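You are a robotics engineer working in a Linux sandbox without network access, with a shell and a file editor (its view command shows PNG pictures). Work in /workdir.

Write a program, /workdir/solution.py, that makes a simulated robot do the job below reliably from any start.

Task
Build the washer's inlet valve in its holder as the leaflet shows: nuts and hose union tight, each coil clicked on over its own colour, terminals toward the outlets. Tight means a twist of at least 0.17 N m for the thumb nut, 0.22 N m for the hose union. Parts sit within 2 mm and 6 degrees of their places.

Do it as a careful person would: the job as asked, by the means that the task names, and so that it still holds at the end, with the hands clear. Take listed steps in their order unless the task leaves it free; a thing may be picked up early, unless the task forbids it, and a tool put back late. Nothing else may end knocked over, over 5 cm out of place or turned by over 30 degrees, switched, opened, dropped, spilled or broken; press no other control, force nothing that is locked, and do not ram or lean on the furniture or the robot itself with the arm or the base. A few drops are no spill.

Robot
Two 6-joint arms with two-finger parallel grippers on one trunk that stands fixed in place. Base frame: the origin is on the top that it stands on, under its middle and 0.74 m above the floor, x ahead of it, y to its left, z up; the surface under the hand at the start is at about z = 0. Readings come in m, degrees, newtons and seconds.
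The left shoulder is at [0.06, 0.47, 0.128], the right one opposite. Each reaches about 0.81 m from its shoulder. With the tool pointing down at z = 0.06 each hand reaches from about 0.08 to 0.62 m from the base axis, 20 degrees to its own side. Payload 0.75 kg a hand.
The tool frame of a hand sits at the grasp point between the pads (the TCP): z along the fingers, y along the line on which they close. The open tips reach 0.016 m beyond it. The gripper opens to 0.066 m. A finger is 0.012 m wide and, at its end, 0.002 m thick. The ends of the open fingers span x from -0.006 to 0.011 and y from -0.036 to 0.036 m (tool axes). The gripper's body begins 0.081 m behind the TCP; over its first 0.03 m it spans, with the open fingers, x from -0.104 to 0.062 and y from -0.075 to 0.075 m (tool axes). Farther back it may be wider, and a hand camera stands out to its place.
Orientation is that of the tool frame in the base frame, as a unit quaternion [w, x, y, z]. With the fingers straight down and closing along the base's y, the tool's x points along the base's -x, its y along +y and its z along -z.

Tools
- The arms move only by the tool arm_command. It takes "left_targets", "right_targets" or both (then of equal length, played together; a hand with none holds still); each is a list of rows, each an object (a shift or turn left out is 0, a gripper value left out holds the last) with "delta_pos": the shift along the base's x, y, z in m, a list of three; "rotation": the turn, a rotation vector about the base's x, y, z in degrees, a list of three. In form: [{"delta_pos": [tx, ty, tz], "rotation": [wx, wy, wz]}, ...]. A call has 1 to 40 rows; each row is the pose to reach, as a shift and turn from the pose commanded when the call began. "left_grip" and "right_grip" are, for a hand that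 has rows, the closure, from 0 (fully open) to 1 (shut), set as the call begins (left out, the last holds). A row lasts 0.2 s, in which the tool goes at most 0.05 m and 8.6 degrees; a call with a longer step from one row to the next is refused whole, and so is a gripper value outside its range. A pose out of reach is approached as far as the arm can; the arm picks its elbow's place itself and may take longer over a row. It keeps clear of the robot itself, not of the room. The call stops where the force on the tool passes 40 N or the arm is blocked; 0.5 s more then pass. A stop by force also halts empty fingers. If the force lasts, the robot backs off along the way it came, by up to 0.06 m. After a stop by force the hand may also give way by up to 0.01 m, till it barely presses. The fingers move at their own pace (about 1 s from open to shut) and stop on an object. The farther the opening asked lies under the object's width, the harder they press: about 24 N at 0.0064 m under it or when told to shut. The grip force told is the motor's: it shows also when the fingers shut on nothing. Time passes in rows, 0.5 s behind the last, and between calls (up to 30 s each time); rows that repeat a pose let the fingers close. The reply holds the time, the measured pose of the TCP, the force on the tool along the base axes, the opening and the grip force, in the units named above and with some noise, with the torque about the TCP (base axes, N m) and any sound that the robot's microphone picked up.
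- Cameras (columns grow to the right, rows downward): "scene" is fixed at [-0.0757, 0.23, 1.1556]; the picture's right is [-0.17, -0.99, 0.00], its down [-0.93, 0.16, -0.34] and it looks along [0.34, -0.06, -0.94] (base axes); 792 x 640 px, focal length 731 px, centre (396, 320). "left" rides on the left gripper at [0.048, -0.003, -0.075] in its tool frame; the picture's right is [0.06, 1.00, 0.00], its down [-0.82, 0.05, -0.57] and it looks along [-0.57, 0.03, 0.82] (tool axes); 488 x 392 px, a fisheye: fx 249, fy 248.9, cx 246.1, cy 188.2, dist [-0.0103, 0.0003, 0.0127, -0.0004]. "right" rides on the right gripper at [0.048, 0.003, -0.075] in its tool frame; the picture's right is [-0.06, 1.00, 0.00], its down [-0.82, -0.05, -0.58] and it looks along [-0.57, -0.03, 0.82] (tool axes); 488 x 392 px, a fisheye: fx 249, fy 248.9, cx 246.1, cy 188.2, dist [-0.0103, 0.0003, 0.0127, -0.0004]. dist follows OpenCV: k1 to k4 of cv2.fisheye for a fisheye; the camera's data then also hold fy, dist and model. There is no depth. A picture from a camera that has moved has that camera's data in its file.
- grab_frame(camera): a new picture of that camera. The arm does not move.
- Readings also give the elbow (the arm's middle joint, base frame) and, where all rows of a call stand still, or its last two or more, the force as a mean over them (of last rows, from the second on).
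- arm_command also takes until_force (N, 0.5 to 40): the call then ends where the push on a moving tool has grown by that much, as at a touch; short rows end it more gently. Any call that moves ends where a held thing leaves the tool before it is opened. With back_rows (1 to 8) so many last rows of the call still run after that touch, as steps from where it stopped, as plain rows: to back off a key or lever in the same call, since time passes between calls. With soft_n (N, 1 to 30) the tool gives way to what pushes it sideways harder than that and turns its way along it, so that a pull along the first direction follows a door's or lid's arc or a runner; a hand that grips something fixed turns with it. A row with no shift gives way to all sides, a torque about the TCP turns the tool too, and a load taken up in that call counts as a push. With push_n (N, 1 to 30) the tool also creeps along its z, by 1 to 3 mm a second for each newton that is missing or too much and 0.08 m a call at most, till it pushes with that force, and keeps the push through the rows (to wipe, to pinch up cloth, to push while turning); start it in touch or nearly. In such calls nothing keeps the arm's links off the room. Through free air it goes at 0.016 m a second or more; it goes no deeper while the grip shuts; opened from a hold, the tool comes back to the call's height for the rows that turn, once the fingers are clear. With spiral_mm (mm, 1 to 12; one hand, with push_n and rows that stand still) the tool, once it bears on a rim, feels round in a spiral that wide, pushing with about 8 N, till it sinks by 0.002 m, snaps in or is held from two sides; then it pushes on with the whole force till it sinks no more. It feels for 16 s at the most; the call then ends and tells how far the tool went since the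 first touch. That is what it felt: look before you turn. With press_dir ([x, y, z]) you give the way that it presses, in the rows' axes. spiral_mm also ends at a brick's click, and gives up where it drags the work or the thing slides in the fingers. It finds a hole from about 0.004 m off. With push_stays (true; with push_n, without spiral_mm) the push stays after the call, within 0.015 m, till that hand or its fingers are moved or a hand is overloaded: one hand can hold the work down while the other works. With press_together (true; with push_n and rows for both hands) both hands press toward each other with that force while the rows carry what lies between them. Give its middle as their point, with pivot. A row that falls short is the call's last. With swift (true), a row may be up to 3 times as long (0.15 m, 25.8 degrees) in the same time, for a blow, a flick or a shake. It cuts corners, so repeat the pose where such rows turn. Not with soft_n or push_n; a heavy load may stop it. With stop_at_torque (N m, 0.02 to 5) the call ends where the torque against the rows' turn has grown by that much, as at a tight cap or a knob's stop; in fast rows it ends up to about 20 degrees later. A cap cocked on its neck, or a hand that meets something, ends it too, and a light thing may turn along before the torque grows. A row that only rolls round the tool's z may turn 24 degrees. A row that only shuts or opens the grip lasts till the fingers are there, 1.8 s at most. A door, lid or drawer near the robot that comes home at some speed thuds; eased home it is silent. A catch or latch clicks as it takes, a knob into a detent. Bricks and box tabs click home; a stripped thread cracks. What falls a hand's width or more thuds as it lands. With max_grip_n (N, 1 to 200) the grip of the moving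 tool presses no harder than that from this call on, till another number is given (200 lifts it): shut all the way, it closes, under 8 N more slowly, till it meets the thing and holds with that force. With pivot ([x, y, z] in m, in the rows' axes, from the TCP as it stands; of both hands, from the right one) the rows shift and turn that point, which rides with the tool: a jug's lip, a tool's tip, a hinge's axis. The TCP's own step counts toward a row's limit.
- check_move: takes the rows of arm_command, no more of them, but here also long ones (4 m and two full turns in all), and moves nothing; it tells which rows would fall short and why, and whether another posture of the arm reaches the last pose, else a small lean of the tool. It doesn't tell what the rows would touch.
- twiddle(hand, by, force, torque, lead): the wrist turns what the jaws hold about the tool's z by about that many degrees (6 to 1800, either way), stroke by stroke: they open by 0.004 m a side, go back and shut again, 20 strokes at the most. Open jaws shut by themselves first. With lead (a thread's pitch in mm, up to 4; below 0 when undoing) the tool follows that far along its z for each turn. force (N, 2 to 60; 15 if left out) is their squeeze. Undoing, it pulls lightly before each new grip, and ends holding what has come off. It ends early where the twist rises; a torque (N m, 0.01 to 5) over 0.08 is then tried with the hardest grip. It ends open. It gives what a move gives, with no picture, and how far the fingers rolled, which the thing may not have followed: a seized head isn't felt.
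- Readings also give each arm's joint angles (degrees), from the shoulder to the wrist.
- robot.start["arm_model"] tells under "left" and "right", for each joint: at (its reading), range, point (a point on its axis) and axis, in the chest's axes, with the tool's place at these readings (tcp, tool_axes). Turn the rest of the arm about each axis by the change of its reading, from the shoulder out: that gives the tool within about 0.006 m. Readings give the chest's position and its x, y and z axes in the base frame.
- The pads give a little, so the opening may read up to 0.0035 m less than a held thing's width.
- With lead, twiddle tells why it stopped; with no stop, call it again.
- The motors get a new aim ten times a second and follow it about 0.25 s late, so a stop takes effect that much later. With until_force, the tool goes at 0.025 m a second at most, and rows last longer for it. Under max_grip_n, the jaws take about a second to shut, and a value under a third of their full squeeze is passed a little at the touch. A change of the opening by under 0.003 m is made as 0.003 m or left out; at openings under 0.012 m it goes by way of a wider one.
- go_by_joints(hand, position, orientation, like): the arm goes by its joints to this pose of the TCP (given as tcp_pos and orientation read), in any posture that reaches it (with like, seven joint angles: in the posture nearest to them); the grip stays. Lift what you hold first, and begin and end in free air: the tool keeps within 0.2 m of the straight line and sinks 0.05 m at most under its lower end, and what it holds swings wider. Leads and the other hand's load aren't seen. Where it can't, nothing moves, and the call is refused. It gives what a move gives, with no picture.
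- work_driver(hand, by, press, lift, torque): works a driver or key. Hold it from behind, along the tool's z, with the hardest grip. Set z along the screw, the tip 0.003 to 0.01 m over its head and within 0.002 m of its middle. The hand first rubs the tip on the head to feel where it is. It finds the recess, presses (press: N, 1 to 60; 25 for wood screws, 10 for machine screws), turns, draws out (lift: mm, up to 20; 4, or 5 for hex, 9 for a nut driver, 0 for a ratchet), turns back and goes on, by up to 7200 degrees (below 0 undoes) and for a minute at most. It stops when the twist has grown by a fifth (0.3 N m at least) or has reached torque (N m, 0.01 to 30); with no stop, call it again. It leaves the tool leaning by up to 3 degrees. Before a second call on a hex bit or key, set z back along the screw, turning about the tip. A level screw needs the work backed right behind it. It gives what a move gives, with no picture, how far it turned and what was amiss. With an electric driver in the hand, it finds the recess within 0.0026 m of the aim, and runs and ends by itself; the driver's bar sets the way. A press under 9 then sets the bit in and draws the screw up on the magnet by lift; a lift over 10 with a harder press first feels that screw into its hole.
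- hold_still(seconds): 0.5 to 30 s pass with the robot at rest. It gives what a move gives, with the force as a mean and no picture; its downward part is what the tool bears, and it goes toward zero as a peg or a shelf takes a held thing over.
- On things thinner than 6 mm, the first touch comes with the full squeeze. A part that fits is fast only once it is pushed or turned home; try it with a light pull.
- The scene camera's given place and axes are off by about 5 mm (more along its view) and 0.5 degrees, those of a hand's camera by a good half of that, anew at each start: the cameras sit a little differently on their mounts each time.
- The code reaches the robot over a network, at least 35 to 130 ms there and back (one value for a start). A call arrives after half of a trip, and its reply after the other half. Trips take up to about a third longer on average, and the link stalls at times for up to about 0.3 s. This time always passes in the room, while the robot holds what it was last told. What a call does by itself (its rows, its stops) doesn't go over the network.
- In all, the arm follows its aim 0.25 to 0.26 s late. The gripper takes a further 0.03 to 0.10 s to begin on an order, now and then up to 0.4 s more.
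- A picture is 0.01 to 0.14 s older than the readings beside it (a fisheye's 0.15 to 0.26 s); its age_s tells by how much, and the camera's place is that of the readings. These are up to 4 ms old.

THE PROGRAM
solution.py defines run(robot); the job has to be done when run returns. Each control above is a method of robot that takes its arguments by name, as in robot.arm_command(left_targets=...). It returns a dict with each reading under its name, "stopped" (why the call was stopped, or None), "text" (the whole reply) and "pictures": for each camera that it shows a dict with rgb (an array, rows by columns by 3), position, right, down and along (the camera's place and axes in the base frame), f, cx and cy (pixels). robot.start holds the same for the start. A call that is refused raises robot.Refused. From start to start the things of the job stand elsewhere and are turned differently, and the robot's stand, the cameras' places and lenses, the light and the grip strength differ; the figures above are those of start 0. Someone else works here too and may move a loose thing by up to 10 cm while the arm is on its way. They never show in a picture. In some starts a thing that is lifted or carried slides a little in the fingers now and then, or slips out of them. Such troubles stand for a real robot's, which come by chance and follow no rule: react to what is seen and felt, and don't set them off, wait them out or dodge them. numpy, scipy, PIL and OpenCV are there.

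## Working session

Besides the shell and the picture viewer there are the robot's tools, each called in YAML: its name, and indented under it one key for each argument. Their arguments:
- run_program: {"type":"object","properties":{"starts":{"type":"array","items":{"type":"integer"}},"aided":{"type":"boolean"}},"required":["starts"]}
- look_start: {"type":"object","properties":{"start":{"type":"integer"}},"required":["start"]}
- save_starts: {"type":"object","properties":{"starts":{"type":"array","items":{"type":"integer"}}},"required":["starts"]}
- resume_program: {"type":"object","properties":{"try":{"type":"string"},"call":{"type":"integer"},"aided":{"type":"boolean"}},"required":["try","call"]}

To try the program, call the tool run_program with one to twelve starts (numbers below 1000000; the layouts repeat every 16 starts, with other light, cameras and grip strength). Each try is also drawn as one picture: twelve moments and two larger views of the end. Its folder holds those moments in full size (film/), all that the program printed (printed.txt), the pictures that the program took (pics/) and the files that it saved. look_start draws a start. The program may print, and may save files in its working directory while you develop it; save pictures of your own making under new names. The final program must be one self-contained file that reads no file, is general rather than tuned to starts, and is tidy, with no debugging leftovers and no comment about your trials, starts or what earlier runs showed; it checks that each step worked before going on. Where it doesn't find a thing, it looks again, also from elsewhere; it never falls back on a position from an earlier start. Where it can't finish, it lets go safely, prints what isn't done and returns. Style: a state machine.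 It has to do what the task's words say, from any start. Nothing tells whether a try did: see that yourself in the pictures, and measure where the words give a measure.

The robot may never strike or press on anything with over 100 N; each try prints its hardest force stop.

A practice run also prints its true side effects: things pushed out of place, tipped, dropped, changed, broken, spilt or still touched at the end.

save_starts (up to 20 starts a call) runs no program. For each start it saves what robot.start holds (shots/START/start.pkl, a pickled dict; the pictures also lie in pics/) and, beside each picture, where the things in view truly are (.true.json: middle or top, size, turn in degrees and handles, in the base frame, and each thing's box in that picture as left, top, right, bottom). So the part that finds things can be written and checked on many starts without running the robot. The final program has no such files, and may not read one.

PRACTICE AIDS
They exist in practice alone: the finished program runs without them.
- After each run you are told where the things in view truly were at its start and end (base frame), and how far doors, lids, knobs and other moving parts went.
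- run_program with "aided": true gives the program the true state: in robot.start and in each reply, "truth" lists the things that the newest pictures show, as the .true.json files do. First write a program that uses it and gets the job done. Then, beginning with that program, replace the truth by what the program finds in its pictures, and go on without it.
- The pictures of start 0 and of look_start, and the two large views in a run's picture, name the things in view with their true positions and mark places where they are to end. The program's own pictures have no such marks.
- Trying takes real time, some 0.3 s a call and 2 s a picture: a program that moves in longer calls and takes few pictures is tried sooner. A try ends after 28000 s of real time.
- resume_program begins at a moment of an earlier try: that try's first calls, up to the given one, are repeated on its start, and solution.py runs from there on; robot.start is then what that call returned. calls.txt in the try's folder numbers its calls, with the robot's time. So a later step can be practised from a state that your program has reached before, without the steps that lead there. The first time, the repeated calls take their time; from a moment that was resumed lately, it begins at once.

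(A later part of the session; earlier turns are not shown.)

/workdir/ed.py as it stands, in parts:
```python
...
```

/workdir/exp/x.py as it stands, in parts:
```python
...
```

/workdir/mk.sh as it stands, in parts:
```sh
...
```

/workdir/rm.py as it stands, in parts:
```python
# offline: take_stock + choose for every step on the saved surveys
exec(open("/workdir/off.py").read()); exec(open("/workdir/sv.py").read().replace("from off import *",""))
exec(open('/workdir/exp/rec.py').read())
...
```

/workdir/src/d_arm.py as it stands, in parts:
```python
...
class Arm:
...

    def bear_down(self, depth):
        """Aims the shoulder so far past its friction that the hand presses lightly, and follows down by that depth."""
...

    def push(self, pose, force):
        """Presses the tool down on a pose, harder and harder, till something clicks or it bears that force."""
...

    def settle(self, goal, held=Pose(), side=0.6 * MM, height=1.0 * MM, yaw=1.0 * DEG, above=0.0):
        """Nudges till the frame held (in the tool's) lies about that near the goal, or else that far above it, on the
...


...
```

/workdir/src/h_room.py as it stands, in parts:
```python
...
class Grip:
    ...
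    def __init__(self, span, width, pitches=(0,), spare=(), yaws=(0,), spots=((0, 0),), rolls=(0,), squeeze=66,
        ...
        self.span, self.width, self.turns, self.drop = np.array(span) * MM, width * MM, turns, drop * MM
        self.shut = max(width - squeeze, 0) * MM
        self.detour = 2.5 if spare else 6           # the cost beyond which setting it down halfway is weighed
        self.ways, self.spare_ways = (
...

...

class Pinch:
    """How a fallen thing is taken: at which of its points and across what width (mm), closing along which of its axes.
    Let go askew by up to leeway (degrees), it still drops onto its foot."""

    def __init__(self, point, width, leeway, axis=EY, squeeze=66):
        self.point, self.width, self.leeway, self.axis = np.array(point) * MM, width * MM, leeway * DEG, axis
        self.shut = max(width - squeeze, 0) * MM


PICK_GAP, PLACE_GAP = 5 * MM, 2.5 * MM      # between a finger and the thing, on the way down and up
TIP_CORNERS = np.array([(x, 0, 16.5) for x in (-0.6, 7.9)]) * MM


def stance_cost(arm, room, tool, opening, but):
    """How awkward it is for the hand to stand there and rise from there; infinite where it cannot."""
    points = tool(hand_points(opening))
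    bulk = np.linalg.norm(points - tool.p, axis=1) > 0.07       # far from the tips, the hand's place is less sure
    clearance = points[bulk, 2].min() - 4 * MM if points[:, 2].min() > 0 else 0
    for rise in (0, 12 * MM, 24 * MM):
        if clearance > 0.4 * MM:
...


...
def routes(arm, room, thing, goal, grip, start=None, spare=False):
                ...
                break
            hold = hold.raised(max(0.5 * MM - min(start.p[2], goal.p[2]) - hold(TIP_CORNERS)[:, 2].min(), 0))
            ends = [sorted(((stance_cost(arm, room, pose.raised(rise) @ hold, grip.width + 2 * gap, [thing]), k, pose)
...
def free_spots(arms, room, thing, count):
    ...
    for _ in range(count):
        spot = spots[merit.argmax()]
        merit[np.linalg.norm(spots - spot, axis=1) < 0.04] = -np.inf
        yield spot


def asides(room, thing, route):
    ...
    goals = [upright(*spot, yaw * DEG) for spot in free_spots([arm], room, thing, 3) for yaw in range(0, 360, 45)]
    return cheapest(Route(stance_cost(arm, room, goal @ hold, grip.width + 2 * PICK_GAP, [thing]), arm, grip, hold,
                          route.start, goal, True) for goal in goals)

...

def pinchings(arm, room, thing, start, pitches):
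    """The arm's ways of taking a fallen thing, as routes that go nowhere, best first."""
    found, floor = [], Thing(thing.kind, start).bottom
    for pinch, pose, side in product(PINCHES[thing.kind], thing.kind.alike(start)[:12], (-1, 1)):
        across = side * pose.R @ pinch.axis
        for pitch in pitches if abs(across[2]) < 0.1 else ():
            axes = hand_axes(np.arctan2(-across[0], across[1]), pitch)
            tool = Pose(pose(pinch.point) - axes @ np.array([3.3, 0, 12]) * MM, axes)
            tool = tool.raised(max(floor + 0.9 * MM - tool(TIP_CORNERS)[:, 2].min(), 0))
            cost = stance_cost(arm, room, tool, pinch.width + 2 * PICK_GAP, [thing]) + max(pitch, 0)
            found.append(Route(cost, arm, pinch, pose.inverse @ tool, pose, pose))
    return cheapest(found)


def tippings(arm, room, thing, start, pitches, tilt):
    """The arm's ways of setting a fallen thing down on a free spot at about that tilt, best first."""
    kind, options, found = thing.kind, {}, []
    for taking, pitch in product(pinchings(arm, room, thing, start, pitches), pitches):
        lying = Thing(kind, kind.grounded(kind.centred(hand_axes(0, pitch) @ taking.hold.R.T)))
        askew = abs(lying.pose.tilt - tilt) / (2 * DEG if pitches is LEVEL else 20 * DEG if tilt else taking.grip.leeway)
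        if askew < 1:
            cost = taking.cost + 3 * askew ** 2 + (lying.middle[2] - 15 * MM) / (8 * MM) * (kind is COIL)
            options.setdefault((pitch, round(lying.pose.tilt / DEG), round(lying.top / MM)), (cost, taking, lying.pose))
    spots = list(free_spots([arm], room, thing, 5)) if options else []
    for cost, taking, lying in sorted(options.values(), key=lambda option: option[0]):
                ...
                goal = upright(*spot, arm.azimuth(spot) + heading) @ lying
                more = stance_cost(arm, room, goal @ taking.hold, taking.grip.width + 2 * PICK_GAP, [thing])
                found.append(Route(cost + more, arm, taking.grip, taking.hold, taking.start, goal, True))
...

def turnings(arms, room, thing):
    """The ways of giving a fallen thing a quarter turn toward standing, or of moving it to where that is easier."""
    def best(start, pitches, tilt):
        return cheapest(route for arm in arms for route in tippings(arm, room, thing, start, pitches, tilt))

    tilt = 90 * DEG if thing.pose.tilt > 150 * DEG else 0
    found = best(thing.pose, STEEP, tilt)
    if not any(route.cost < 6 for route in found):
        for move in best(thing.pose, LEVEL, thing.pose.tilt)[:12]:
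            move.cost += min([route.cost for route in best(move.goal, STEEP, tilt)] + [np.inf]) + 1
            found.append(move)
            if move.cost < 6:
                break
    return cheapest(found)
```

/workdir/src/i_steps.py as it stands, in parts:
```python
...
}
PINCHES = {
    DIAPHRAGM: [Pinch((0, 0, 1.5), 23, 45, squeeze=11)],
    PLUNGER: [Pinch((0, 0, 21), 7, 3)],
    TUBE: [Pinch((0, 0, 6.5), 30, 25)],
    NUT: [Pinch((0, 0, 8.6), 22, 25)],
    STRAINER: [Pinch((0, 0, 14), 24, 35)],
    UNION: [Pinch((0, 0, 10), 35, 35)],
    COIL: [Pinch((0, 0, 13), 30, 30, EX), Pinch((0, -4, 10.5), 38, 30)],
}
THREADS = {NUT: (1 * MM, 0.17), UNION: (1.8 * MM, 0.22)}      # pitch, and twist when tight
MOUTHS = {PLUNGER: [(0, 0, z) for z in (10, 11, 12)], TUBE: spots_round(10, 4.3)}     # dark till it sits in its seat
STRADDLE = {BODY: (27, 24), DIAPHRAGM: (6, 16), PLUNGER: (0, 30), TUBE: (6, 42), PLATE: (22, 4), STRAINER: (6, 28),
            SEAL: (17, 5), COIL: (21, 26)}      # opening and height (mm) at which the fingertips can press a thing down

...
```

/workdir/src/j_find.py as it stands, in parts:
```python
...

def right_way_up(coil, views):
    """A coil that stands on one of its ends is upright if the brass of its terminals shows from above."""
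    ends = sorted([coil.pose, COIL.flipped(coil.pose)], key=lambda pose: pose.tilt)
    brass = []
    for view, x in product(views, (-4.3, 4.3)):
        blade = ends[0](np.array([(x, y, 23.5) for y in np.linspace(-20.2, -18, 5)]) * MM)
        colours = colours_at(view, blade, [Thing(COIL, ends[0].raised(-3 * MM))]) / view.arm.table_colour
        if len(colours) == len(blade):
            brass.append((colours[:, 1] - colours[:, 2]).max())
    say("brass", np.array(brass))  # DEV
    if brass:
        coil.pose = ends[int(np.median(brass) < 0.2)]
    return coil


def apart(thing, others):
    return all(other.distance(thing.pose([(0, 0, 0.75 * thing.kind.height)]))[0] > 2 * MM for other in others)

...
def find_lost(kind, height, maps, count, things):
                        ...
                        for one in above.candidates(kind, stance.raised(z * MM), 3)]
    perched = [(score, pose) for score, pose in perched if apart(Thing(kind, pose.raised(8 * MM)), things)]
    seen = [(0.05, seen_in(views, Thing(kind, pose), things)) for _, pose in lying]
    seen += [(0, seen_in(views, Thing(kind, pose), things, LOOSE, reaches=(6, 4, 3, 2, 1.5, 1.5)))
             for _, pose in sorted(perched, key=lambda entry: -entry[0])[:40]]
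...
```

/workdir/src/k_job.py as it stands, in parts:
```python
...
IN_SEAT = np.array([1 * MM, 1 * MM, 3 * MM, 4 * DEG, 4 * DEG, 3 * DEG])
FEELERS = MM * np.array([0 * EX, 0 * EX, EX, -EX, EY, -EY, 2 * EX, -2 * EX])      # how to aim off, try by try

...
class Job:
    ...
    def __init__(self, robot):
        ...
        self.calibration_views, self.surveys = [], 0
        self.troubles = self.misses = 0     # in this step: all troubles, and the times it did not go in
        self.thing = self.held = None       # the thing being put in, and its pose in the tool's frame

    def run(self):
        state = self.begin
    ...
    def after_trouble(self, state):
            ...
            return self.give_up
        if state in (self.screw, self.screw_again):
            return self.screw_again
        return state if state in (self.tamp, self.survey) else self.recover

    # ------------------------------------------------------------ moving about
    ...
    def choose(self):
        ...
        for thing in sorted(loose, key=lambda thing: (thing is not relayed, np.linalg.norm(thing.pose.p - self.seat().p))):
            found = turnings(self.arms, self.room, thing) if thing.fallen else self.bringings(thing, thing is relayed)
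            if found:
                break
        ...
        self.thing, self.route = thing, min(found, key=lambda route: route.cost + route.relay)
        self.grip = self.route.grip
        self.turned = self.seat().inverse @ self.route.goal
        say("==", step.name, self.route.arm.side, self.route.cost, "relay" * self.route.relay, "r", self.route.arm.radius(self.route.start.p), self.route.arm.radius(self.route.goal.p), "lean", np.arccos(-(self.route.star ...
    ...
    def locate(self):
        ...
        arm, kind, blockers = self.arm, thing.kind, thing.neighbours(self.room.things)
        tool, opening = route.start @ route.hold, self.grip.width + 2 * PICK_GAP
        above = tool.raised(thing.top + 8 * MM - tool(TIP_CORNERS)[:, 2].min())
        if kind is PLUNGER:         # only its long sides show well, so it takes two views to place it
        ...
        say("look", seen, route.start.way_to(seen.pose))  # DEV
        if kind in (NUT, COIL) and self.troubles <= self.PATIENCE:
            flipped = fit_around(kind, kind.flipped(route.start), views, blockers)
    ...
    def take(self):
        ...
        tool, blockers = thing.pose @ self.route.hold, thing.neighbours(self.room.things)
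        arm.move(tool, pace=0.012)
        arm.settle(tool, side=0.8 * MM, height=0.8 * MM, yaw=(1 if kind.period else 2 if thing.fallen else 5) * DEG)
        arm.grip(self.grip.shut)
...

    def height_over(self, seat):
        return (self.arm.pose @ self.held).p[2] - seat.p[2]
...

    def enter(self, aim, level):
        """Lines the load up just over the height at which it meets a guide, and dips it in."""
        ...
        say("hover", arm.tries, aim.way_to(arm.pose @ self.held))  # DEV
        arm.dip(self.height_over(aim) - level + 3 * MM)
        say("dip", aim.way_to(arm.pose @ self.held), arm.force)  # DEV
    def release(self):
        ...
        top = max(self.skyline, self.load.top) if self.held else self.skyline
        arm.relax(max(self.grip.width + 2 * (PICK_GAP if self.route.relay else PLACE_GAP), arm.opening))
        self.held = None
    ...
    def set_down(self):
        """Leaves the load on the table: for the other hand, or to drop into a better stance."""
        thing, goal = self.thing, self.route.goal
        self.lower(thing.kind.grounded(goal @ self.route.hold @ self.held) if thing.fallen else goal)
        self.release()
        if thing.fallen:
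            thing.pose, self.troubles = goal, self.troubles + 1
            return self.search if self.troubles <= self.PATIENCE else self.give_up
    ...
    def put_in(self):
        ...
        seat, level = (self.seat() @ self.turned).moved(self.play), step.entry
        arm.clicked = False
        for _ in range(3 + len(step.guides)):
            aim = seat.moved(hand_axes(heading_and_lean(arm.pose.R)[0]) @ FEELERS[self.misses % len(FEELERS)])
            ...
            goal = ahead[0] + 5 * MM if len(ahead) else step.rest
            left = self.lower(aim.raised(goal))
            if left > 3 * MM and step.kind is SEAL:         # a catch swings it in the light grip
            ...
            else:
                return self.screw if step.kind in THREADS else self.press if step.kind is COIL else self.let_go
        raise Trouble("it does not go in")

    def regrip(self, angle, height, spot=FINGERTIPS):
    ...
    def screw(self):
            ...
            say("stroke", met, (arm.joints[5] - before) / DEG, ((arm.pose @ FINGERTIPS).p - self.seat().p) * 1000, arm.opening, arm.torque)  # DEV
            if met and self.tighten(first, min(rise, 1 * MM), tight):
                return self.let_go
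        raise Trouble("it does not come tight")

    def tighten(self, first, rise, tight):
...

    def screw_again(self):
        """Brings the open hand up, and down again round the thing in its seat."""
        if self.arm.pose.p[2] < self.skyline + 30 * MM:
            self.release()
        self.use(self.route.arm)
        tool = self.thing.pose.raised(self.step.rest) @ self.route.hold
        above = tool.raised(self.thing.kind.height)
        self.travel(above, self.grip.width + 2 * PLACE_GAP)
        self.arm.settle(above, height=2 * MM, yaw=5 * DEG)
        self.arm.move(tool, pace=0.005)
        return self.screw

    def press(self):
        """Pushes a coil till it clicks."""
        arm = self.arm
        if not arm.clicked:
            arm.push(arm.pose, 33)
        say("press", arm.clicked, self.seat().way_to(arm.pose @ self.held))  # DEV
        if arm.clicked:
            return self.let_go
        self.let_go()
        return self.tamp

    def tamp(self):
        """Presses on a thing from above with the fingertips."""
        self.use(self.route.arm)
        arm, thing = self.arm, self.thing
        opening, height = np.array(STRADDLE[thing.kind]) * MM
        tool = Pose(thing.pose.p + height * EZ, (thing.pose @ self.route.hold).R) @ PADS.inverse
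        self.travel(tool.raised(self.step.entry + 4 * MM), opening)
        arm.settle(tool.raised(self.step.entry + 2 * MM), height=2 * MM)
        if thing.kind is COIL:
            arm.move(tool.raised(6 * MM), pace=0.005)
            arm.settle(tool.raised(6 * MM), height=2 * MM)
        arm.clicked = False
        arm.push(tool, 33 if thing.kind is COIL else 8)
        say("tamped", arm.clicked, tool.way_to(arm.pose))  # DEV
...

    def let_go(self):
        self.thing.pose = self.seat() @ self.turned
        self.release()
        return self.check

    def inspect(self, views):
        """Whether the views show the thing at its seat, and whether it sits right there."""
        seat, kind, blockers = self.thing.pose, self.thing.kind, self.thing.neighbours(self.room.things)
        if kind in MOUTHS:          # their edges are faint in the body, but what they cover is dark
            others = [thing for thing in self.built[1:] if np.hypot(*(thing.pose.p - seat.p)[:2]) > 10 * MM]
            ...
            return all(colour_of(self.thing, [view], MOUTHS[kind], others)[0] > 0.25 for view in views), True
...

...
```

```bash
cd /workdir; python3 - <<'E'
from ed import edit
edit('src/h_room.py',
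(("class Pinch:","def stance_cost"),'''class Pinch:
    """How a thing is taken where it fell: at which of its points and across what width (mm), closing along which of its
    axes. Let go askew by up to leeway (degrees), it still drops onto its foot."""

    def __init__(self, point, width, leeway, axis=EY, squeeze=66):
        self.point, self.width, self.leeway, self.axis = np.array(point) * MM, width * MM, leeway * DEG, axis
        self.shut, self.wide = max(width - squeeze, 0) * MM, (width + 7) * MM


PICK_GAP, PLACE_GAP = 5 * MM, 2.5 * MM      # between a finger and the thing, on the way down and up
TIP_CORNERS = np.array([(x, 0, 16.5) for x in (-0.6, 7.9)]) * MM


def lift_needed(tool, floor):
    """How far the tool has to rise for its tips to be above that height."""
    return max(floor - tool(TIP_CORNERS)[:, 2].min(), 0)


'''),
("        self.shut = max(width - squeeze, 0) * MM\n        self.detour","        self.shut, self.wide = max(width - squeeze, 0) * MM, self.width + 2 * PICK_GAP\n        self.detour"),
("hold = hold.raised(max(0.5 * MM - min(start.p[2], goal.p[2]) - hold(TIP_CORNERS)[:, 2].min(), 0))","hold = hold.raised(lift_needed(hold, 0.5 * MM - min(start.p[2], goal.p[2])))"),
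('''        spot = spots[merit.argmax()]
        merit[np.linalg.norm(spots - spot, axis=1) < 0.04] = -np.inf
        yield spot
''','''        best = merit.argmax()
        merit[np.linalg.norm(spots - spots[best], axis=1) < 0.04] = -np.inf
        if space[best] > 5 * MM:
            yield spots[best]
'''),
("goal @ hold, grip.width + 2 * PICK_GAP, [thing]), arm, grip, hold,\n                          route.start, goal, True) for goal in goals)","goal @ hold, grip.wide, [thing]), arm, grip, hold, route.start, goal, True)\n                    for goal in goals)"),
(("def pinchings","def tippings"),'''def pinchings(arm, room, thing, start, pitches):
    """The arm's ways of taking a thing where it fell, as routes that go nowhere, best first."""
    found, lying = [], Thing(thing.kind, start)
    for rank, pinch in enumerate(PINCHES.get(thing.kind, ())):
        poses = sorted(thing.kind.alike(start)[:12], key=lambda pose: abs(pose.R[2] @ pinch.axis))
        slants = np.abs([pose.R[2] @ pinch.axis for pose in poses])
        for pose, side, pitch in product(poses[:(slants < min(slants[0] + 0.1, 0.35)).sum()], (-1, 1), pitches):
            across = side * pose.R @ pinch.axis
            axes = hand_axes(np.arctan2(-across[0], across[1]), pitch)
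            axes = turn(np.cross(axes[:, 1], across)) @ axes
            for depth in (12, 14.5):
                tool = Pose(pose(pinch.point) - axes @ np.array([3.3, 0, depth]) * MM, axes)
                tool = tool.raised(lift_needed(tool, lying.bottom + 0.9 * MM))
                cost = stance_cost(arm, room, tool, pinch.wide, [thing]) + max(pitch, 0) + 0.3 * rank + 0.5 * (depth - 12)
                if cost < np.inf and min(lying.distance(tool.raised(rise)(hand_points(pinch.wide))).min()
                                         for rise in (0, 8 * MM, 16 * MM)) > 1 * MM:
                    found.append(Route(cost, arm, pinch, pose.inverse @ tool, pose, pose))
                    break
    return cheapest(found)


'''),
(("def tippings","\0"),"") if 0 else ("(2 * DEG if pitches is LEVEL else 20 * DEG if tilt else taking.grip.leeway)","(20 * DEG if tilt else min(taking.grip.leeway, 20 * DEG if pitches is LEVEL else np.inf))"),
('''            options.setdefault((pitch, round(lying.pose.tilt / DEG), round(lying.top / MM)), (cost, taking, lying.pose))
''','''            pose = lying.pose.raised(lift_needed(lying.pose @ taking.hold, 0.9 * MM))
            options.setdefault((pitch, round(pose.tilt / DEG), round(lying.top / MM)), (cost, taking, pose))
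'''),
("goal @ taking.hold, taking.grip.width + 2 * PICK_GAP, [thing])","goal @ taking.hold, taking.grip.wide, [thing])"),
)
s=open('src/h_room.py').read()
s=s[:s.index("def turnings")]+'''def turnings(arms, room, thing):
    """The ways of giving a fallen thing a quarter turn toward standing, or of moving a thing to where it is easier to take."""
    def best(start, pitches, tilt):
        return cheapest(route for arm in arms for route in tippings(arm, room, thing, start, pitches, tilt))

    stance = min(thing.kind.stances, key=lambda stance: abs(stance.tilt - thing.pose.tilt))
    if not thing.fallen:
        return best(thing.pose, LEVEL, 0)
    tilt = 90 * DEG if thing.pose.tilt > 150 * DEG else 0
    found = best(thing.pose, STEEP, tilt)
    if not any(route.cost < 6 for route in found):
        for move in best(thing.pose, LEVEL, stance.tilt)[:8]:
            move.cost += min([route.cost for route in best(move.goal, STEEP, tilt)] + [12]) + 1
            found.append(move)
            if move.cost < 6:
                break
    return cheapest(found)
'''
open('src/h_room.py','w').write(s)

edit('src/i_steps.py',
(("PINCHES = {","THREADS ="),'''PINCHES = {
    BODY: [Pinch((0, 30, 10), 32, 20, EX), Pinch((-60, 0, 14), 36, 20), Pinch((60, 0, 14), 36, 20)],
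    DIAPHRAGM: [Pinch((0, 0, 1.5), 23, 45, squeeze=11), Pinch((0, 0, 12), 12, 45, squeeze=7.5)],
    PLUNGER: [Pinch((0, 0, 21), 7, 3), Pinch((0, 0, 9), 7, 3)],
    TUBE: [Pinch((0, 0, 6.5), 30, 25), Pinch((0, 0, 20), 17.3, 25), Pinch((0, 0, 33), 17.3, 25)],
    PLATE: [Pinch((x, 0, 2), 32, 20) for x in (0, -20, 20, -45, 45, -65, 65)],
    NUT: [Pinch((0, 0, 8.6), 22, 25), Pinch((0, 7, 7), 14, 25, EZ)],
    STRAINER: [Pinch((0, 0, 14), 24, 35), Pinch((0, 0, 5), 17.2, 35), Pinch((0, 0, 23), 12, 35)],
    SEAL: [Pinch((0, 0, 3), 24, 45, squeeze=3.2)],
    UNION: [Pinch((0, 0, 10), 35, 35), Pinch((0, 0, 32), 17, 35)],
    COIL: [Pinch((0, 0, 13), 30, 30, EX), Pinch((0, -4, 10.5), 38, 30)],
}
'''))

edit('src/d_arm.py',
('''    def bear_down(self''','''    def height_over(self, goal, held=Pose()):
        return (self.pose @ held).p[2] - goal.p[2]

    def lower(self, goal, held=Pose()):
        """Feeds the frame held down toward a goal till it is there or bears on something; tells how far above it it is."""
        while self.height_over(goal, held) > -0.5 * MM:
            before = self.height_over(goal, held)
            self.move(goal.raised(max(before - 7 * MM, -2 * MM)) @ held.inverse, pace=0.004, free=False)
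            if before - self.height_over(goal, held) < 2 * MM:
                self.dip(3 * MM)
                if before - self.height_over(goal, held) < 2 * MM:
                    break
        say("down", goal.way_to(self.pose @ held), self.force)  # DEV
        return self.height_over(goal, held)

    def bear_down(self'''),
(("    def push(self","    def settle"),'''    def push(self, force):
        """Presses the tool down where it is, harder and harder, till something clicks or it bears that force."""
        pose = self.pose
        for lead in np.arange(4 * MM, 2 * MM * force, 3 * MM):
            joints = self.chain.solve(pose.raised(-lead), self.joints)
            if self.clicked or self.force[2] > force or joints is None or not self.send([self.resting(joints)] * 2):
                break
        self.relax()

'''))

edit('src/k_job.py',
('''        if state in (self.screw, self.screw_again):
            return self.screw_again
        return state if state in (self.tamp, self.survey) else self.recover
''','''        if state in (self.screw, self.screw_again, self.press, self.tamp):
            return self.let_go
        return state if state == self.survey else self.recover
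'''),
("        self.thing = self.held = None       # the thing being put in, and its pose in the tool's frame\n",
 "        self.thing = self.held = None       # the thing being put in, and its pose in the tool's frame\n        self.felt_home = False              # whether the hand felt it reach its seat, come tight or click\n"),
("            found = turnings(self.arms, self.room, thing) if thing.fallen else self.bringings(thing, thing is relayed)\n",
 "            found = not thing.fallen and self.bringings(thing, thing is relayed) or turnings(self.arms, self.room, thing)\n"),
("        self.grip = self.route.grip\n","        self.grip, self.felt_home = self.route.grip, False\n"),
("tool, opening = route.start @ route.hold, self.grip.width + 2 * PICK_GAP\n        above = tool.raised(thing.top + 8 * MM - tool(TIP_CORNERS)[:, 2].min())",
 "tool, opening = route.start @ route.hold, self.grip.wide\n        above = tool.raised(lift_needed(tool, thing.top + 8 * MM))"),
("        if kind in (NUT, COIL) and self.troubles","        if kind is NUT and self.troubles"),
('''        arm.move(tool, pace=0.012)
        arm.settle(tool, side''','''        if isinstance(self.grip, Pinch):
            arm.settle(tool.raised(arm.height_over(tool)), side=1 * MM, height=3 * MM, yaw=3 * DEG)
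        arm.move(tool, pace=0.012)
        arm.settle(tool, side'''),
(("    def height_over(self, seat)","    def enter"),""),
("arm.dip(self.height_over(aim) - level + 3 * MM)","arm.dip(arm.height_over(aim, self.held) - level + 3 * MM)"),
("arm.relax(max(self.grip.width + 2 * (PICK_GAP if self.route.relay else PLACE_GAP), arm.opening))","arm.relax(max(self.grip.wide if self.route.relay else self.grip.width + 2 * PLACE_GAP, arm.opening))"),
('''        thing, goal = self.thing, self.route.goal
        self.lower(thing.kind.grounded(goal @ self.route.hold @ self.held) if thing.fallen else goal)
        self.release()
        if thing.fallen:
''','''        thing, goal, pinched = self.thing, self.route.goal, isinstance(self.grip, Pinch)
        self.arm.lower(thing.kind.grounded(goal @ self.route.hold @ self.held) if pinched else goal, self.held)
        self.release()
        if pinched:
'''),
("left = self.lower(aim.raised(goal))","left = arm.lower(aim.raised(goal), self.held)"),
('''            else:
                return self.screw if step.kind in THREADS else self.press if step.kind is COIL else self.let_go
''','''            elif step.kind in THREADS:
                return self.screw
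            else:
                return self.press
'''),
('''            if met and self.tighten(first, min(rise, 1 * MM), tight):
                return self.let_go
''','''            if met and self.tighten(first, min(rise, 1 * MM), tight):
                self.felt_home = True
                return self.let_go
'''),
(("    def screw_again","    def let_go"),'''    def screw_again(self):
        """Brings the open hand down again round the thing in its seat."""
        self.use(self.route.arm)
        tool = self.thing.pose.raised(self.step.rest) @ self.route.hold
        above = tool.raised(self.thing.kind.height)
        self.travel(above, self.grip.width + 2 * PLACE_GAP)
        self.arm.settle(above, height=2 * MM, yaw=5 * DEG)
        self.arm.move(tool, pace=0.005)
        return self.screw

    def press(self):
        """With the thing at its seat: a coil is home only once it is pushed till it clicks."""
        if self.thing.kind is COIL:
            self.arm.push(33)
            say("press", self.arm.clicked, self.seat().way_to(self.arm.pose))  # DEV
        self.felt_home = self.thing.kind is not COIL
        return self.let_go

    def tamp(self):
        """Presses on a thing from above with the fingertips, and feels whether it is at its seat."""
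        self.use(self.route.arm)
        arm, thing = self.arm, self.thing
        opening, height = np.array(STRADDLE[thing.kind]) * MM
        tool = Pose(thing.pose.p + height * EZ, (thing.pose @ self.route.hold).R) @ PADS.inverse
        self.travel(tool.raised(self.step.entry + 8 * MM), opening)
        for height in (self.step.entry + 2 * MM, 6 * MM):
            if arm.lower(tool.raised(height)) < 2 * MM:
                arm.settle(tool.raised(height), height=2 * MM, yaw=2 * DEG)
        arm.lower(tool.raised(-(0 if thing.kind is COIL else 5) * MM))
        say("tamped", tool.way_to(arm.pose))  # DEV
        if not -4.5 * MM < arm.height_over(tool) < 2.5 * MM:
            self.felt_home = False
            raise Trouble("it is not felt at its seat")
        return self.press

'''),
('''        self.thing.pose = self.seat() @ self.turned
        self.release()
        return self.check
''','''        self.thing.pose = self.seat() @ self.turned
        self.felt_home |= self.thing.kind is COIL and self.arm.clicked
        self.release()
        return self.check
'''),
(("    def inspect","        if kind is BODY:\n            thing.pose = fit"),'''    def inspect(self, views):
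        """The thing, if the views show it at its seat, and whether it sits right there."""
        seat, kind, blockers = self.thing.pose, self.thing.kind, self.thing.neighbours(self.room.things)
        if kind in MOUTHS:          # their edges are faint in the body, but what they cover is dark
            others = [thing for thing in self.built[1:] if np.hypot(*(thing.pose.p - seat.p)[:2]) > 10 * MM]
            say("covered", [colour_of(self.thing, [view], MOUTHS[kind], others)[0].round(2).item() for view in views])  # DEV
            covered = all(colour_of(self.thing, [view], MOUTHS[kind], others)[0] > 0.25 for view in views)
            return self.thing if covered else None, covered
        home = fit(kind, seat, views, IN_SEAT, (2.5, 2, 1.5, 1.5), blockers)
        high = best_fit(kind, [seat.raised(z * MM) for z in (4, 8, 12)], views, IN_SEAT, blockers=blockers)
        seen = high if high.support > home.support + 0.1 else home
        say("placed", home.support, high.support, seat.way_to(seen.pose), colour_of(seen, views))  # DEV
        if seen.support < (0.3 if coloured_like(kind, colour_of(seen, views)) else 0.55):
            return None, False
        askew = kind in (SEAL, COIL) and seen.support < 0.45
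        return seen, np.abs(seat.way_to(seen.pose) / SEATED).max() < 1 and not askew

    def check(self):
        """Looks whether the thing sits in its seat; from more sides where one view leaves a doubt."""
        arm, thing, kind = self.arm, self.thing, self.thing.kind
        arm.move(arm.pose.raised(12 * MM), opening=0.05)
        views = [arm.view()] + ([arm.side_view()] if kind is PLUNGER else [])
        seen, right = self.inspect(views)
        if kind is BODY or not right:
            views = self.look_round(thing.pose.p, 0.04) + views * (kind not in MOUTHS)
            seen, right = self.inspect(views)
        if not seen:
            raise Trouble("it is not in its seat")
        if not (right and self.felt_home):
            print("%s: it is not home yet" % self.step.name)
            self.troubles += 1
            if self.troubles > self.PATIENCE:
                return self.give_up
            if kind in THREADS:
                return self.screw_again
            self.tamps += 1
            if self.tamps % 3 and (right or kind is not COIL):
                return self.tamp
            thing.pose = seen.pose
            return self.choose
'''),
("self.thing, self.troubles, self.misses = None, 0, 0","self.thing, self.troubles, self.misses, self.tamps = None, 0, 0, 0"),
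("        self.troubles = self.misses = 0     # in this step: all troubles, and the times it did not go in\n","        self.troubles = self.misses = self.tamps = 0        # in this step; a miss is a time it did not go in\n"),
("FEELERS = MM","SEATED = np.array([2 * MM, 2 * MM, 2.5 * MM, 6 * DEG, 6 * DEG, 5 * DEG])\nFEELERS = MM"),
('''        if self.held:
            self.thing.pose = upright(*self.load.middle[:2])
''','''        if self.held and not self.route.relay and np.hypot(*(self.load.pose.p - self.seat().p)[:2]) < 10 * MM:
            return self.let_go          # it may have dropped into its seat
        if self.held:
            self.thing.pose = upright(*self.load.middle[:2])
'''),
("            self.lower(place)\n","            self.arm.lower(place, self.held)\n"),
("        self.grip, self.felt_home = self.route.grip, False\n","        self.grip, self.felt_home, self.route.arm.clicked = self.route.grip, False, False\n"),
("        arm.clicked = False\n        for _ in range(3","        for _ in range(3"),
)
E
grep -n "clicked" src/*.py
```

```text
src/d_arm.py:93:        self.clicked = False
src/d_arm.py:110:        self.clicked |= bool(re.search("heard:.*(snap|click)", reply["text"]))
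src/d_arm.py:349:            if self.clicked or self.force[2] > force or joints is None or not self.send([self.resting(joints)] * 2):
src/k_job.py:202:        self.grip, self.felt_home, self.route.arm.clicked = self.route.grip, False, False
src/k_job.py:449:            say("press", self.arm.clicked, self.seat().way_to(self.arm.pose))  # DEV
src/k_job.py:472:        self.felt_home |= self.thing.kind is COIL and self.arm.clicked
```

```bash
cd /workdir; python3 - <<'E'
from ed import edit
edit('src/j_find.py',
("    perched = [(score, pose) for score, pose in perched if apart(Thing(kind, pose.raised(8 * MM)), things)]\n",
 "    perched = [(score, pose) for score, pose in perched\n               if all(np.median(other.distance(pose.raised(8 * MM)(kind.spots))) > 2 * MM for other in things)]\n"))
E
./mk.sh exp/x.py; cat > t10.py <<'E'
exec(open('/workdir/ds.py').read())
say=lambda *a:0
import pickle
S=[]
for run,n,ks in (('036_start33',1122,(1123,1134)),('036_start33',1187,(1188,1200)),('036_start33',1155,(1156,1167)),('036_start33',1220,(1221,1232)),('030_start34',1474,(1475,1486))):
    n=[m for m,s in cks(run) if s=='search' and abs(m-n)<6][0]
    job,_=ck(run,n); VV=run_views(run,job); V=[v for k,v in VV.items() if ks[0]<=k<=ks[1]]
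    things=[t for t in job.room.things if t is not job.thing]; place=job.thing.middle; t0=time.time()
    F=find_lost(job.thing.kind,0,EdgeMaps(V,*(place[:2]+[[-.17],[.17]])),1,things); _print(run,n,_fmt(F[0]),F[0].pose.tilt/DEG)
    if np.sin(F[0].pose.tilt)<.4: S.append((F[0],V))
rows=[]
for t,V in S:
    up=sorted([t.pose,COIL.flipped(t.pose)],key=lambda p:p.tilt)[0]; row=[]
    for v in V[:4]:
        c=v.pixels(up(np.array([[0,-15,20]])*MM))[0]; M=np.array([[5,0,160-5*c[0]],[0,5,160-5*c[1]]],float)
        im=cv2.warpAffine(v.rgb,M,(320,320),flags=cv2.INTER_CUBIC)
        for x in (-4.3,4.3):
            p=v.pixels(up(np.array([[x,-19,22]])*MM))[0]; cv2.circle(im,tuple(int(a) for a in M@[*p,1]),2,(0,255,255),-1)
        row.append(im)
    rows.append(np.hstack(row))
cv2.imwrite('v/m.png',np.vstack(rows)[...,::-1])
E
python3 t10.py
```

```text
036_start33 1122 coil [ 296.1 -272.2   -0.2] y-104.0 s0.82 0.010920973685822425
036_start33 1188 coil [ 386.7 -263.5   -0.1] y76.8 s0.80 0.003520865421342183
036_start33 1155 coil [ 393.1 -252.4   15.1] y-86.1 s0.65 89.9922198469287
036_start33 1220 coil [ 396.5 -236.9   15. ] y168.0 s0.66 90.01158152047599
030_start34 1474 coil [189.2 -12.2  26.1] y-88.8 s0.81 179.99593589834845
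```

View /workdir/v/m.png

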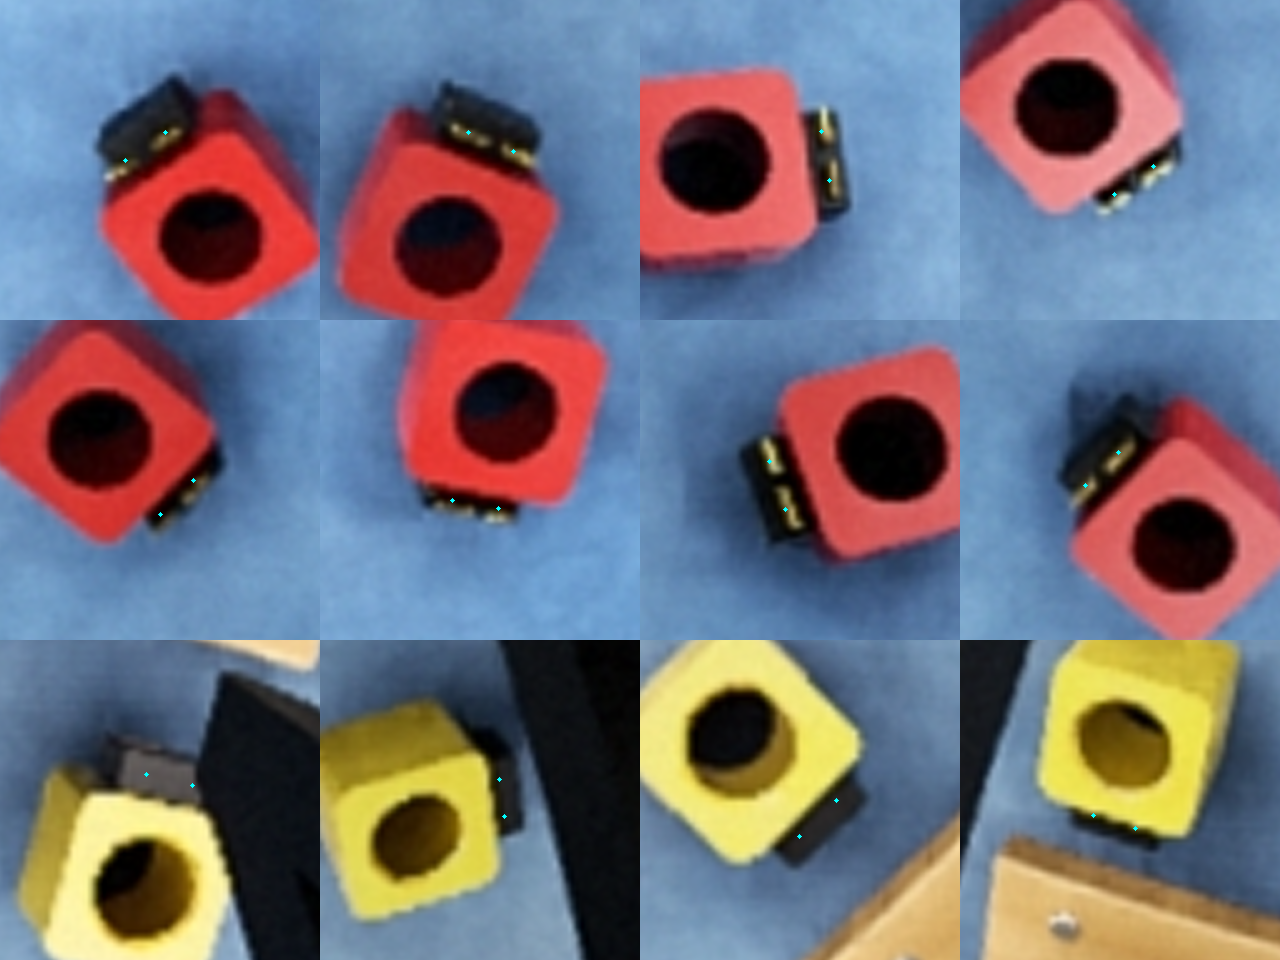

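```bash
cd /workdir; cat >> t10.py <<'E'
def ridge(up,V):
    out=[]
    for view in V:
        pts=up(np.array([(x,y,24.5) for y in np.linspace(-21.8,-16.2,9) for x in (-5.5,-3.5,3.5,5.5)])*MM)
        c=colours_at(view,pts,[])/view.arm.table_colour
        if len(c)==36:
            v=(c[:,1]-c[:,2]).reshape(9,4).mean(1)
            out.append(max(v[k]-max(v[:k].min(),v[k+1:].min()) for k in (3,4,5)))
    return np.array(out)
np.set_printoptions(precision=2,suppress=True,linewidth=200)
for t,V in S:
    up=sorted([t.pose,COIL.flipped(t.pose)],key=lambda p:p.tilt)[0]; _print(t.pose.tilt>1,ridge(up,V))
exec(open("/workdir/sv.py").read().replace("from off import *",""))
for s in (17,19,22,24,27,30):
    A,V=survey(s); F=find(COIL,0,EdgeMaps(V,*TABLE),3,[])
    for t in F:
        B=best_views(COIL,t.pose,V); _print(s,coil_colour(t),ridge(t.pose,B),'other side',ridge(t.pose@upright(0,0,0,np.pi),B).max().round(2))
E
python3 t10.py 2>&1 | tail -22
```

```text
030_start34 1474 coil [189.2 -12.2  26.1] y-88.8 s0.81 179.99593589834845
False [0.2  0.22 0.26 0.19]
False [0.08 0.12 0.33 0.26]
True [-0.01 -0.06]
17 yellow [ 0.03  0.02 -0.02 -0.07 -0.04] other side -0.0
17 red [0.32 0.05 0.11 0.04 0.03 0.04] other side 0.0
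17 green [ 0.28 -0.    0.01 -0.03  0.   -0.03] other side 0.0
19 red [ 0.21  0.23  0.23  0.35 -0.03] other side 0.0
19 green [ 0.29  0.17  0.02  0.1  -0.02] other side -0.0
19 yellow [ 0.11  0.03 -0.05  0.01 -0.08] other side -0.0
22 red [0.56 0.07 0.39 0.14 0.08 0.14] other side 0.0
22 yellow [ 0.15  0.11 -0.   -0.01 -0.05 -0.07] other side 0.0
22 green [0.23 0.16 0.27 0.05 0.07] other side -0.0
24 green [0.46 0.44 0.48 0.09 0.14 0.33] other side 0.0
24 red [ 0.39  0.21 -0.01  0.19  0.1   0.14] other side 0.0
24 yellow [ 0.23 -0.02 -0.07 -0.06 -0.08 -0.04] other side -0.0
27 green [ 0.26  0.19  0.15  0.12  0.01 -0.02] other side -0.0
27 yellow [ 0.01  0.02  0.03  0.08 -0.   -0.07] other side -0.0
27 red [0.27 0.28 0.16 0.16 0.32 0.15] other side -0.0
30 yellow [ 0.17  0.06  0.03 -0.03 -0.06 -0.08] other side 0.0
30 green [ 0.11  0.03  0.17 -0.    0.    0.01] other side -0.0
30 red [ 0.17  0.12  0.16  0.09  0.01 -0.01] other side -0.0
```

```bash
cd /workdir; python3 - <<'E'
from ed import edit
edit('src/j_find.py',
(("def right_way_up","def apart"),'''def right_way_up(coil, views):
    """A coil that stands on one of its ends is upright if its terminals show from above, as a thin line of brass."""
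    ends = sorted([coil.pose, COIL.flipped(coil.pose)], key=lambda pose: pose.tilt)
    across = ends[0](np.array([(x, y, 24.5) for y in np.linspace(-21.8, -16.2, 9) for x in (-5.5, -3.5, 3.5, 5.5)]) * MM)
    lines = []
    for view in views:
        colours = colours_at(view, across, []) / view.arm.table_colour
        if len(colours) == len(across):
            brass = (colours[:, 1] - colours[:, 2]).reshape(9, 4).mean(1)
            lines += [brass[k] - max(brass[:k].min(), brass[k + 1:].min()) for k in (3, 4, 5)]
    say("brass", np.array(lines))  # DEV
    if lines:
        coil.pose = ends[int(max(lines) < 0.08)]
    return coil


'''))
E
cat > exp/slip.py <<'E'
# dev: let things slip at a random moment of each first carry, and let the job recover
_rng=None; _carry=Job.carry; _choose=Job.choose; _give_up=Job.give_up
def true_of(job,p,r=.03):
    T=[t for t in job.arm.reply.get('truth',[]) if np.hypot(*(np.array(t['centre'][:2])-p[:2]))<r]
    return [(t['name'],t['centre'],t['yaw'],t.get('tilt')) for t in T]
def carry(s):
    global _rng
    if _rng is None: _rng=np.random.default_rng(SEED+int(abs(s.arms[0].told.tool.p[0])*1e6))
    done=s.__dict__.setdefault('slipped',[])
    if s.step.name in done or isinstance(s.grip,Pinch) or (ONLY and s.step.kind.name not in ONLY) or (s.route.relay and _rng.random()<.5): return _carry(s)
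    done.append(s.step.name); a=s.arm; r=s.route
    goal=(r.goal@r.hold).raised(10*MM) if r.relay else (s.seat()@s.turned).raised(s.step.entry+10*MM)@s.held.inverse
    h=s.skyline+28*MM+s.hang
    path=a.plan(a.way_up(a.pose,h)+a.way_up(goal,h)[::-1]+[goal],.035)
    u=_rng.random(); k=int(len(path)*(_rng.uniform(0,.35) if u<EARLY else _rng.uniform(.35,1) if u<.9 else 1)); k=min(max(k,1),len(path))
    aims=[a.resting(j) for j in path]
    a.send(aims[:k]); more=aims[k:k+3] or [aims[-1]]*3
    a.send(more,s.grip.width+8*MM); a.wait(1.0)
    say('SLIP',s.step.name,k,len(path),a.pose.p*1000); _print(REC.n,'SLIP',s.step.name,k,len(path))
    s.troubles+=1
    return s.recover
carry.__name__='carry'; Job.carry=carry
def choose(s):
    if s.thing is None or s.troubles:
        for t in s.room.of_kind(s.todo[0].kind) if s.todo else []:
            if t not in s.built and s.troubles: say('KNOWN',t,t.pose.tilt/DEG,true_of(s,t.middle))
    return _choose(s)
choose.__name__='choose'; Job.choose=choose
def give_up(s):
    _print(REC.n,'GAVE UP',s.todo[0].name); say('GAVE UP')
    if s.todo[0].kind is BODY: return _give_up(s)
    _give_up(s); k=s.todo[0].kind
    skip={DIAPHRAGM:(DIAPHRAGM,PLUNGER),STRAINER:(STRAINER,SEAL),TUBE:(TUBE,COIL),PLATE:(PLATE,NUT,COIL)}.get(k,(k,))
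    s.todo=[t for t in s.todo if t.kind not in skip]; s.thing=s.held=None; s.troubles=s.misses=s.tamps=0; s.surveys=1
    return s.choose
give_up.__name__='give_up'; Job.give_up=give_up
SEED=0; ONLY=(); EARLY=.6; Job.PATIENCE=8
E
./mk.sh exp/x.py; time python3 rm.py 17 27; time python3 t9.py | grep -v cand
```

```text
start 17 True 42 s
  body l1.4(9); hragm l2.7(0)[6s]; hragm l2.7(0)[4s]; hragm l3.7(14); unger l0.6(0); unger l1.3(14); unger r1.2(0)[4s];  tube l0.3(0);  tube l0.3(0);  tube l0.3(0); plate r2.1(14); b nut r1.4R(0); b nut l1.4(0); b nut r1.4(0); ainer l1.4(14); seal r1.9R(0); seal l1.7(0); union r0.4R(0); union l0.4(0); coil r0.7R(0); coil l0.6(0); coil r2.3R(0); coil l2.2(0); coil r3.0(0)
start 27 True 37 s
  body l1.1(0); hragm l2.7(0)[6s]; hragm l2.7(0)[5s]; hragm l3.4(14); unger r0.7(0); unger r0.6(0); unger r0.6(0);  tube l0.3(0);  tube l0.3(0)[3s];  tube l0.4(0); plate r1.4(0); b nut r1.4R(0); b nut l1.4(0); b nut r1.4(0); ainer l1.1(0); seal r2.2(0); union r0.4(0); coil r0.7(0); coil r2.4(0); coil r2.3(0)
036_start44 460 4 -> clamp plate [329.3  75.6  34.3] y93.6 s0.59 10.81 3.79
brass [0.22 0.26 0.17 0.2  0.22 0.17 0.18 0.19 0.13 0.16 0.2  0.19]
036_start33 1122 4 -> coil [ 296.1 -272.2   -0.2] y-104.0 s0.82 0.01092 20.77
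brass [0.22 0.33 0.33 0.11 0.12 0.07 0.08 0.08 0.05 0.2  0.26 0.23]
036_start33 1188 4 -> coil [ 386.7 -263.5   -0.1] y76.8 s0.80 0.003521 20.05
036_start33 1155 4 -> coil [ 393.1 -252.4   15.1] y-86.1 s0.65 89.99 19.86
036_start33 1220 4 -> coil [ 396.5 -236.9   15. ] y168.0 s0.66 90.01 18.88
brass [-5.4 -11.4 -37.3 | -3.2 -5.2 -7.4]
030_start34 1474 4 -> coil [189.2 -12.2  26.1] y-88.8 s0.81 180.00 37.17
real	2m30.802s
user	2m31.607s
sys	0m1.817s

real	2m4.670s
user	2m4.217s
sys	0m0.308s
```

```bash
cd /workdir; ./mk.sh exp/slip.py
```

```text
(no output)
```

run_program:
  starts: [46,47]
  aided: true

```text
start 46: the program ran to its end; ended at 5801 s after 2802 calls; force stops 0; side effects: none; picture: runs/037_start46/film.png
truly, at the start (base frame, m): valve body middle [0.335, 0.385, 0.024], turned -89.0 degrees; diaphragm middle [0.115, 0.249, 0.008], turned -116.0 degrees; plunger middle [0.109, -0.09, 0.02], turned -92.0 degrees; guide tube middle [0.292, 0.236, 0.021], turned -81.0 degrees; diaphragm middle [0.087, 0.187, 0.008], turned -116.0 degrees; plunger middle [0.108, -0.13, 0.02], turned -92.0 degrees; guide tube middle [0.21, 0.297, 0.021], turned -75.0 degrees; diaphragm middle [0.142, 0.34, 0.008], turned -81.0 degrees; plunger middle [0.106, -0.17, 0.02], turned -92.0 degrees; guide tube middle [0.206, 0.394, 0.021], turned -70.0 degrees; clamp plate middle [0.471, -0.141, 0.016], turned -79.0 degrees; seal ring middle [0.105, -0.217, 0.025], turned -92.0 degrees; red coil middle [0.245, -0.277, 0.013], turned -69.0 degrees; yellow coil middle [0.209, -0.086, 0.013], turned -63.0 degrees; green coil middle [0.18, -0.161, 0.013], turned -109.0 degrees; thumb nut middle [0.343, -0.074, 0.008], turned -83.0 degrees
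truly, at the end (base frame, m): valve body middle [0.209, 0.08, 0.036], turned -90.0 degrees; diaphragm middle [0.191, 0.08, 0.035], turned -35.0 degrees; plunger middle [0.109, -0.091, 0.02], turned -92.0 degrees; guide tube middle [0.015, 0.06, 0.012], turned 56.0 degrees; plunger middle [0.107, -0.131, 0.02], turned -92.0 degrees; guide tube middle [0.191, 0.12, 0.052], turned -76.0 degrees; diaphragm middle [0.288, 0.131, 0.009], turned -44.0 degrees; plunger middle [0.106, -0.171, 0.02], turned -92.0 degrees; guide tube middle [0.208, 0.474, 0.012], turned 20.0 degrees; clamp plate middle [0.191, 0.08, 0.042], turned -90.0 degrees; inlet strainer middle [0.252, 0.08, 0.058], turned 79.0 degrees; red coil middle [0.245, -0.277, 0.013], turned -69.0 degrees; yellow coil middle [0.209, -0.086, 0.013], turned -63.0 degrees; green coil middle [0.18, -0.161, 0.013], turned -109.0 degrees; thumb nut middle [0.19, 0.16, 0.052], turned -38.0 degrees; thumb nut middle [0.545, 0.186, 0.008], turned 6.0 degrees
120 SLIP valve body 1 18
189 SLIP left diaphragm 10 10
207 left diaphragm: it is not home yet
240 SLIP middle diaphragm 9 12
246 middle diaphragm: it is not home yet
268 middle diaphragm: it is not felt at its seat
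274 middle diaphragm: it is not home yet
285 middle diaphragm: it is not felt at its seat
291 middle diaphragm: it is not home yet
325 SLIP right diaphragm 10 16
343 right diaphragm: it is not in its seat
357 right diaphragm: no hand can bring it from where it is
464 right diaphragm: no hand can bring it from where it is
572 right diaphragm: no hand can bring it from where it is
572 GAVE UP right diaphragm
583 SLIP left guide tube 10 10
601 left guide tube: it is not in its seat
771 SLIP middle guide tube 4 18
896 middle guide tube: the left arm was stopped: out of reach
1020 middle guide tube: the left arm was stopped: out of reach
1020 GAVE UP middle guide tube
1035 SLIP clamp plate 4 17
1253 SLIP left thumb nut 7 13
1379 left thumb nut: it is no longer where it was
1640 right thumb nut: not found
1758 right thumb nut: the fingers did not get it
1893 right thumb nut: it slipped out of the fingers
1893 GAVE UP right thumb nut
1907 SLIP strainer 13 18
1925 strainer: it is not in its seat
2257 SLIP seal 2 10
2434 SLIP hose union 1 13
2801 The valve is built.

start 47: the program ran to its end; ended at 3271 s after 1781 calls; force stops 1, the hardest at 40 N; side effects: none; picture: runs/037_start47/film.png
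truly, at the start (base frame, m): valve body middle [0.433, 0.327, 0.024], turned -89.0 degrees; diaphragm middle [0.175, 0.241, 0.008], turned -53.0 degrees; plunger middle [0.135, -0.035, 0.02], turned -86.0 degrees; guide tube middle [0.319, 0.254, 0.021], turned -87.0 degrees; diaphragm middle [0.15, 0.315, 0.008], turned -74.0 degrees; plunger middle [0.138, -0.074, 0.02], turned -86.0 degrees; guide tube middle [0.31, 0.335, 0.021], turned -80.0 degrees; diaphragm middle [0.221, 0.246, 0.008], turned -92.0 degrees; plunger middle [0.14, -0.114, 0.02], turned -86.0 degrees; guide tube middle [0.206, 0.386, 0.021], turned -104.0 degrees; clamp plate middle [0.529, -0.061, 0.016], turned -66.0 degrees; inlet strainer middle [0.311, 0.438, 0.014], turned -115.0 degrees; seal ring middle [0.143, -0.161, 0.025], turned -86.0 degrees; red coil middle [0.222, -0.204, 0.013], turned -120.0 degrees; yellow coil middle [0.269, -0.146, 0.013], turned -75.0 degrees; green coil middle [0.309, -0.081, 0.013], turned -66.0 degrees
truly, at the end (base frame, m): valve body middle [0.309, 0.08, 0.036], turned -90.0 degrees; diaphragm middle [0.335, 0.126, 0.02], turned -111.0 degrees; plunger middle [0.135, -0.035, 0.02], turned -87.0 degrees; guide tube middle [0.411, 0.355, 0.021], turned -10.0 degrees; diaphragm middle [0.15, 0.315, 0.008], turned -74.0 degrees; plunger middle [0.138, -0.075, 0.02], turned -87.0 degrees; guide tube middle [0.41, 0.468, 0.021], turned -66.0 degrees; diaphragm middle [0.29, 0.12, 0.035], turned -126.0 degrees; plunger middle [0.14, -0.115, 0.02], turned -87.0 degrees; guide tube middle [0.206, 0.386, 0.021], turned -104.0 degrees; clamp plate middle [0.29, 0.079, 0.042], turned -90.0 degrees; inlet strainer middle [0.352, 0.08, 0.058], turned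 170.0 degrees; red coil middle [0.222, -0.204, 0.013], turned -120.0 degrees; yellow coil middle [0.269, -0.146, 0.013], turned -75.0 degrees; green coil middle [0.309, -0.081, 0.013], turned -66.0 degrees; thumb nut middle [0.29, 0.16, 0.052], turned 124.0 degrees
120 SLIP valve body 11 15
138 valve body: it is not in its seat
225 SLIP left diaphragm 11 11
231 left diaphragm: it is not home yet
263 left diaphragm: it is not home yet
297 left diaphragm: it is not home yet
309 left diaphragm: the fingers did not get it
471 left diaphragm: it is not home yet
471 GAVE UP left diaphragm
485 SLIP left guide tube 1 10
587 left guide tube: it does not go in
638 left guide tube: it does not go in
701 left guide tube: it does not go in
746 left guide tube: it does not go in
809 left guide tube: it does not go in
855 left guide tube: it does not go in
929 left guide tube: it does not go in
929 GAVE UP left guide tube
952 SLIP clamp plate 12 16
971 clamp plate: it is not in its seat
1194 SLIP left thumb nut 11 13
1212 left thumb nut: it is not home yet
1298 SLIP right thumb nut 5 12
1543 SLIP strainer 1 19
1625 SLIP seal 7 15
1688 SLIP hose union 19 19
1780 The valve is built.
```

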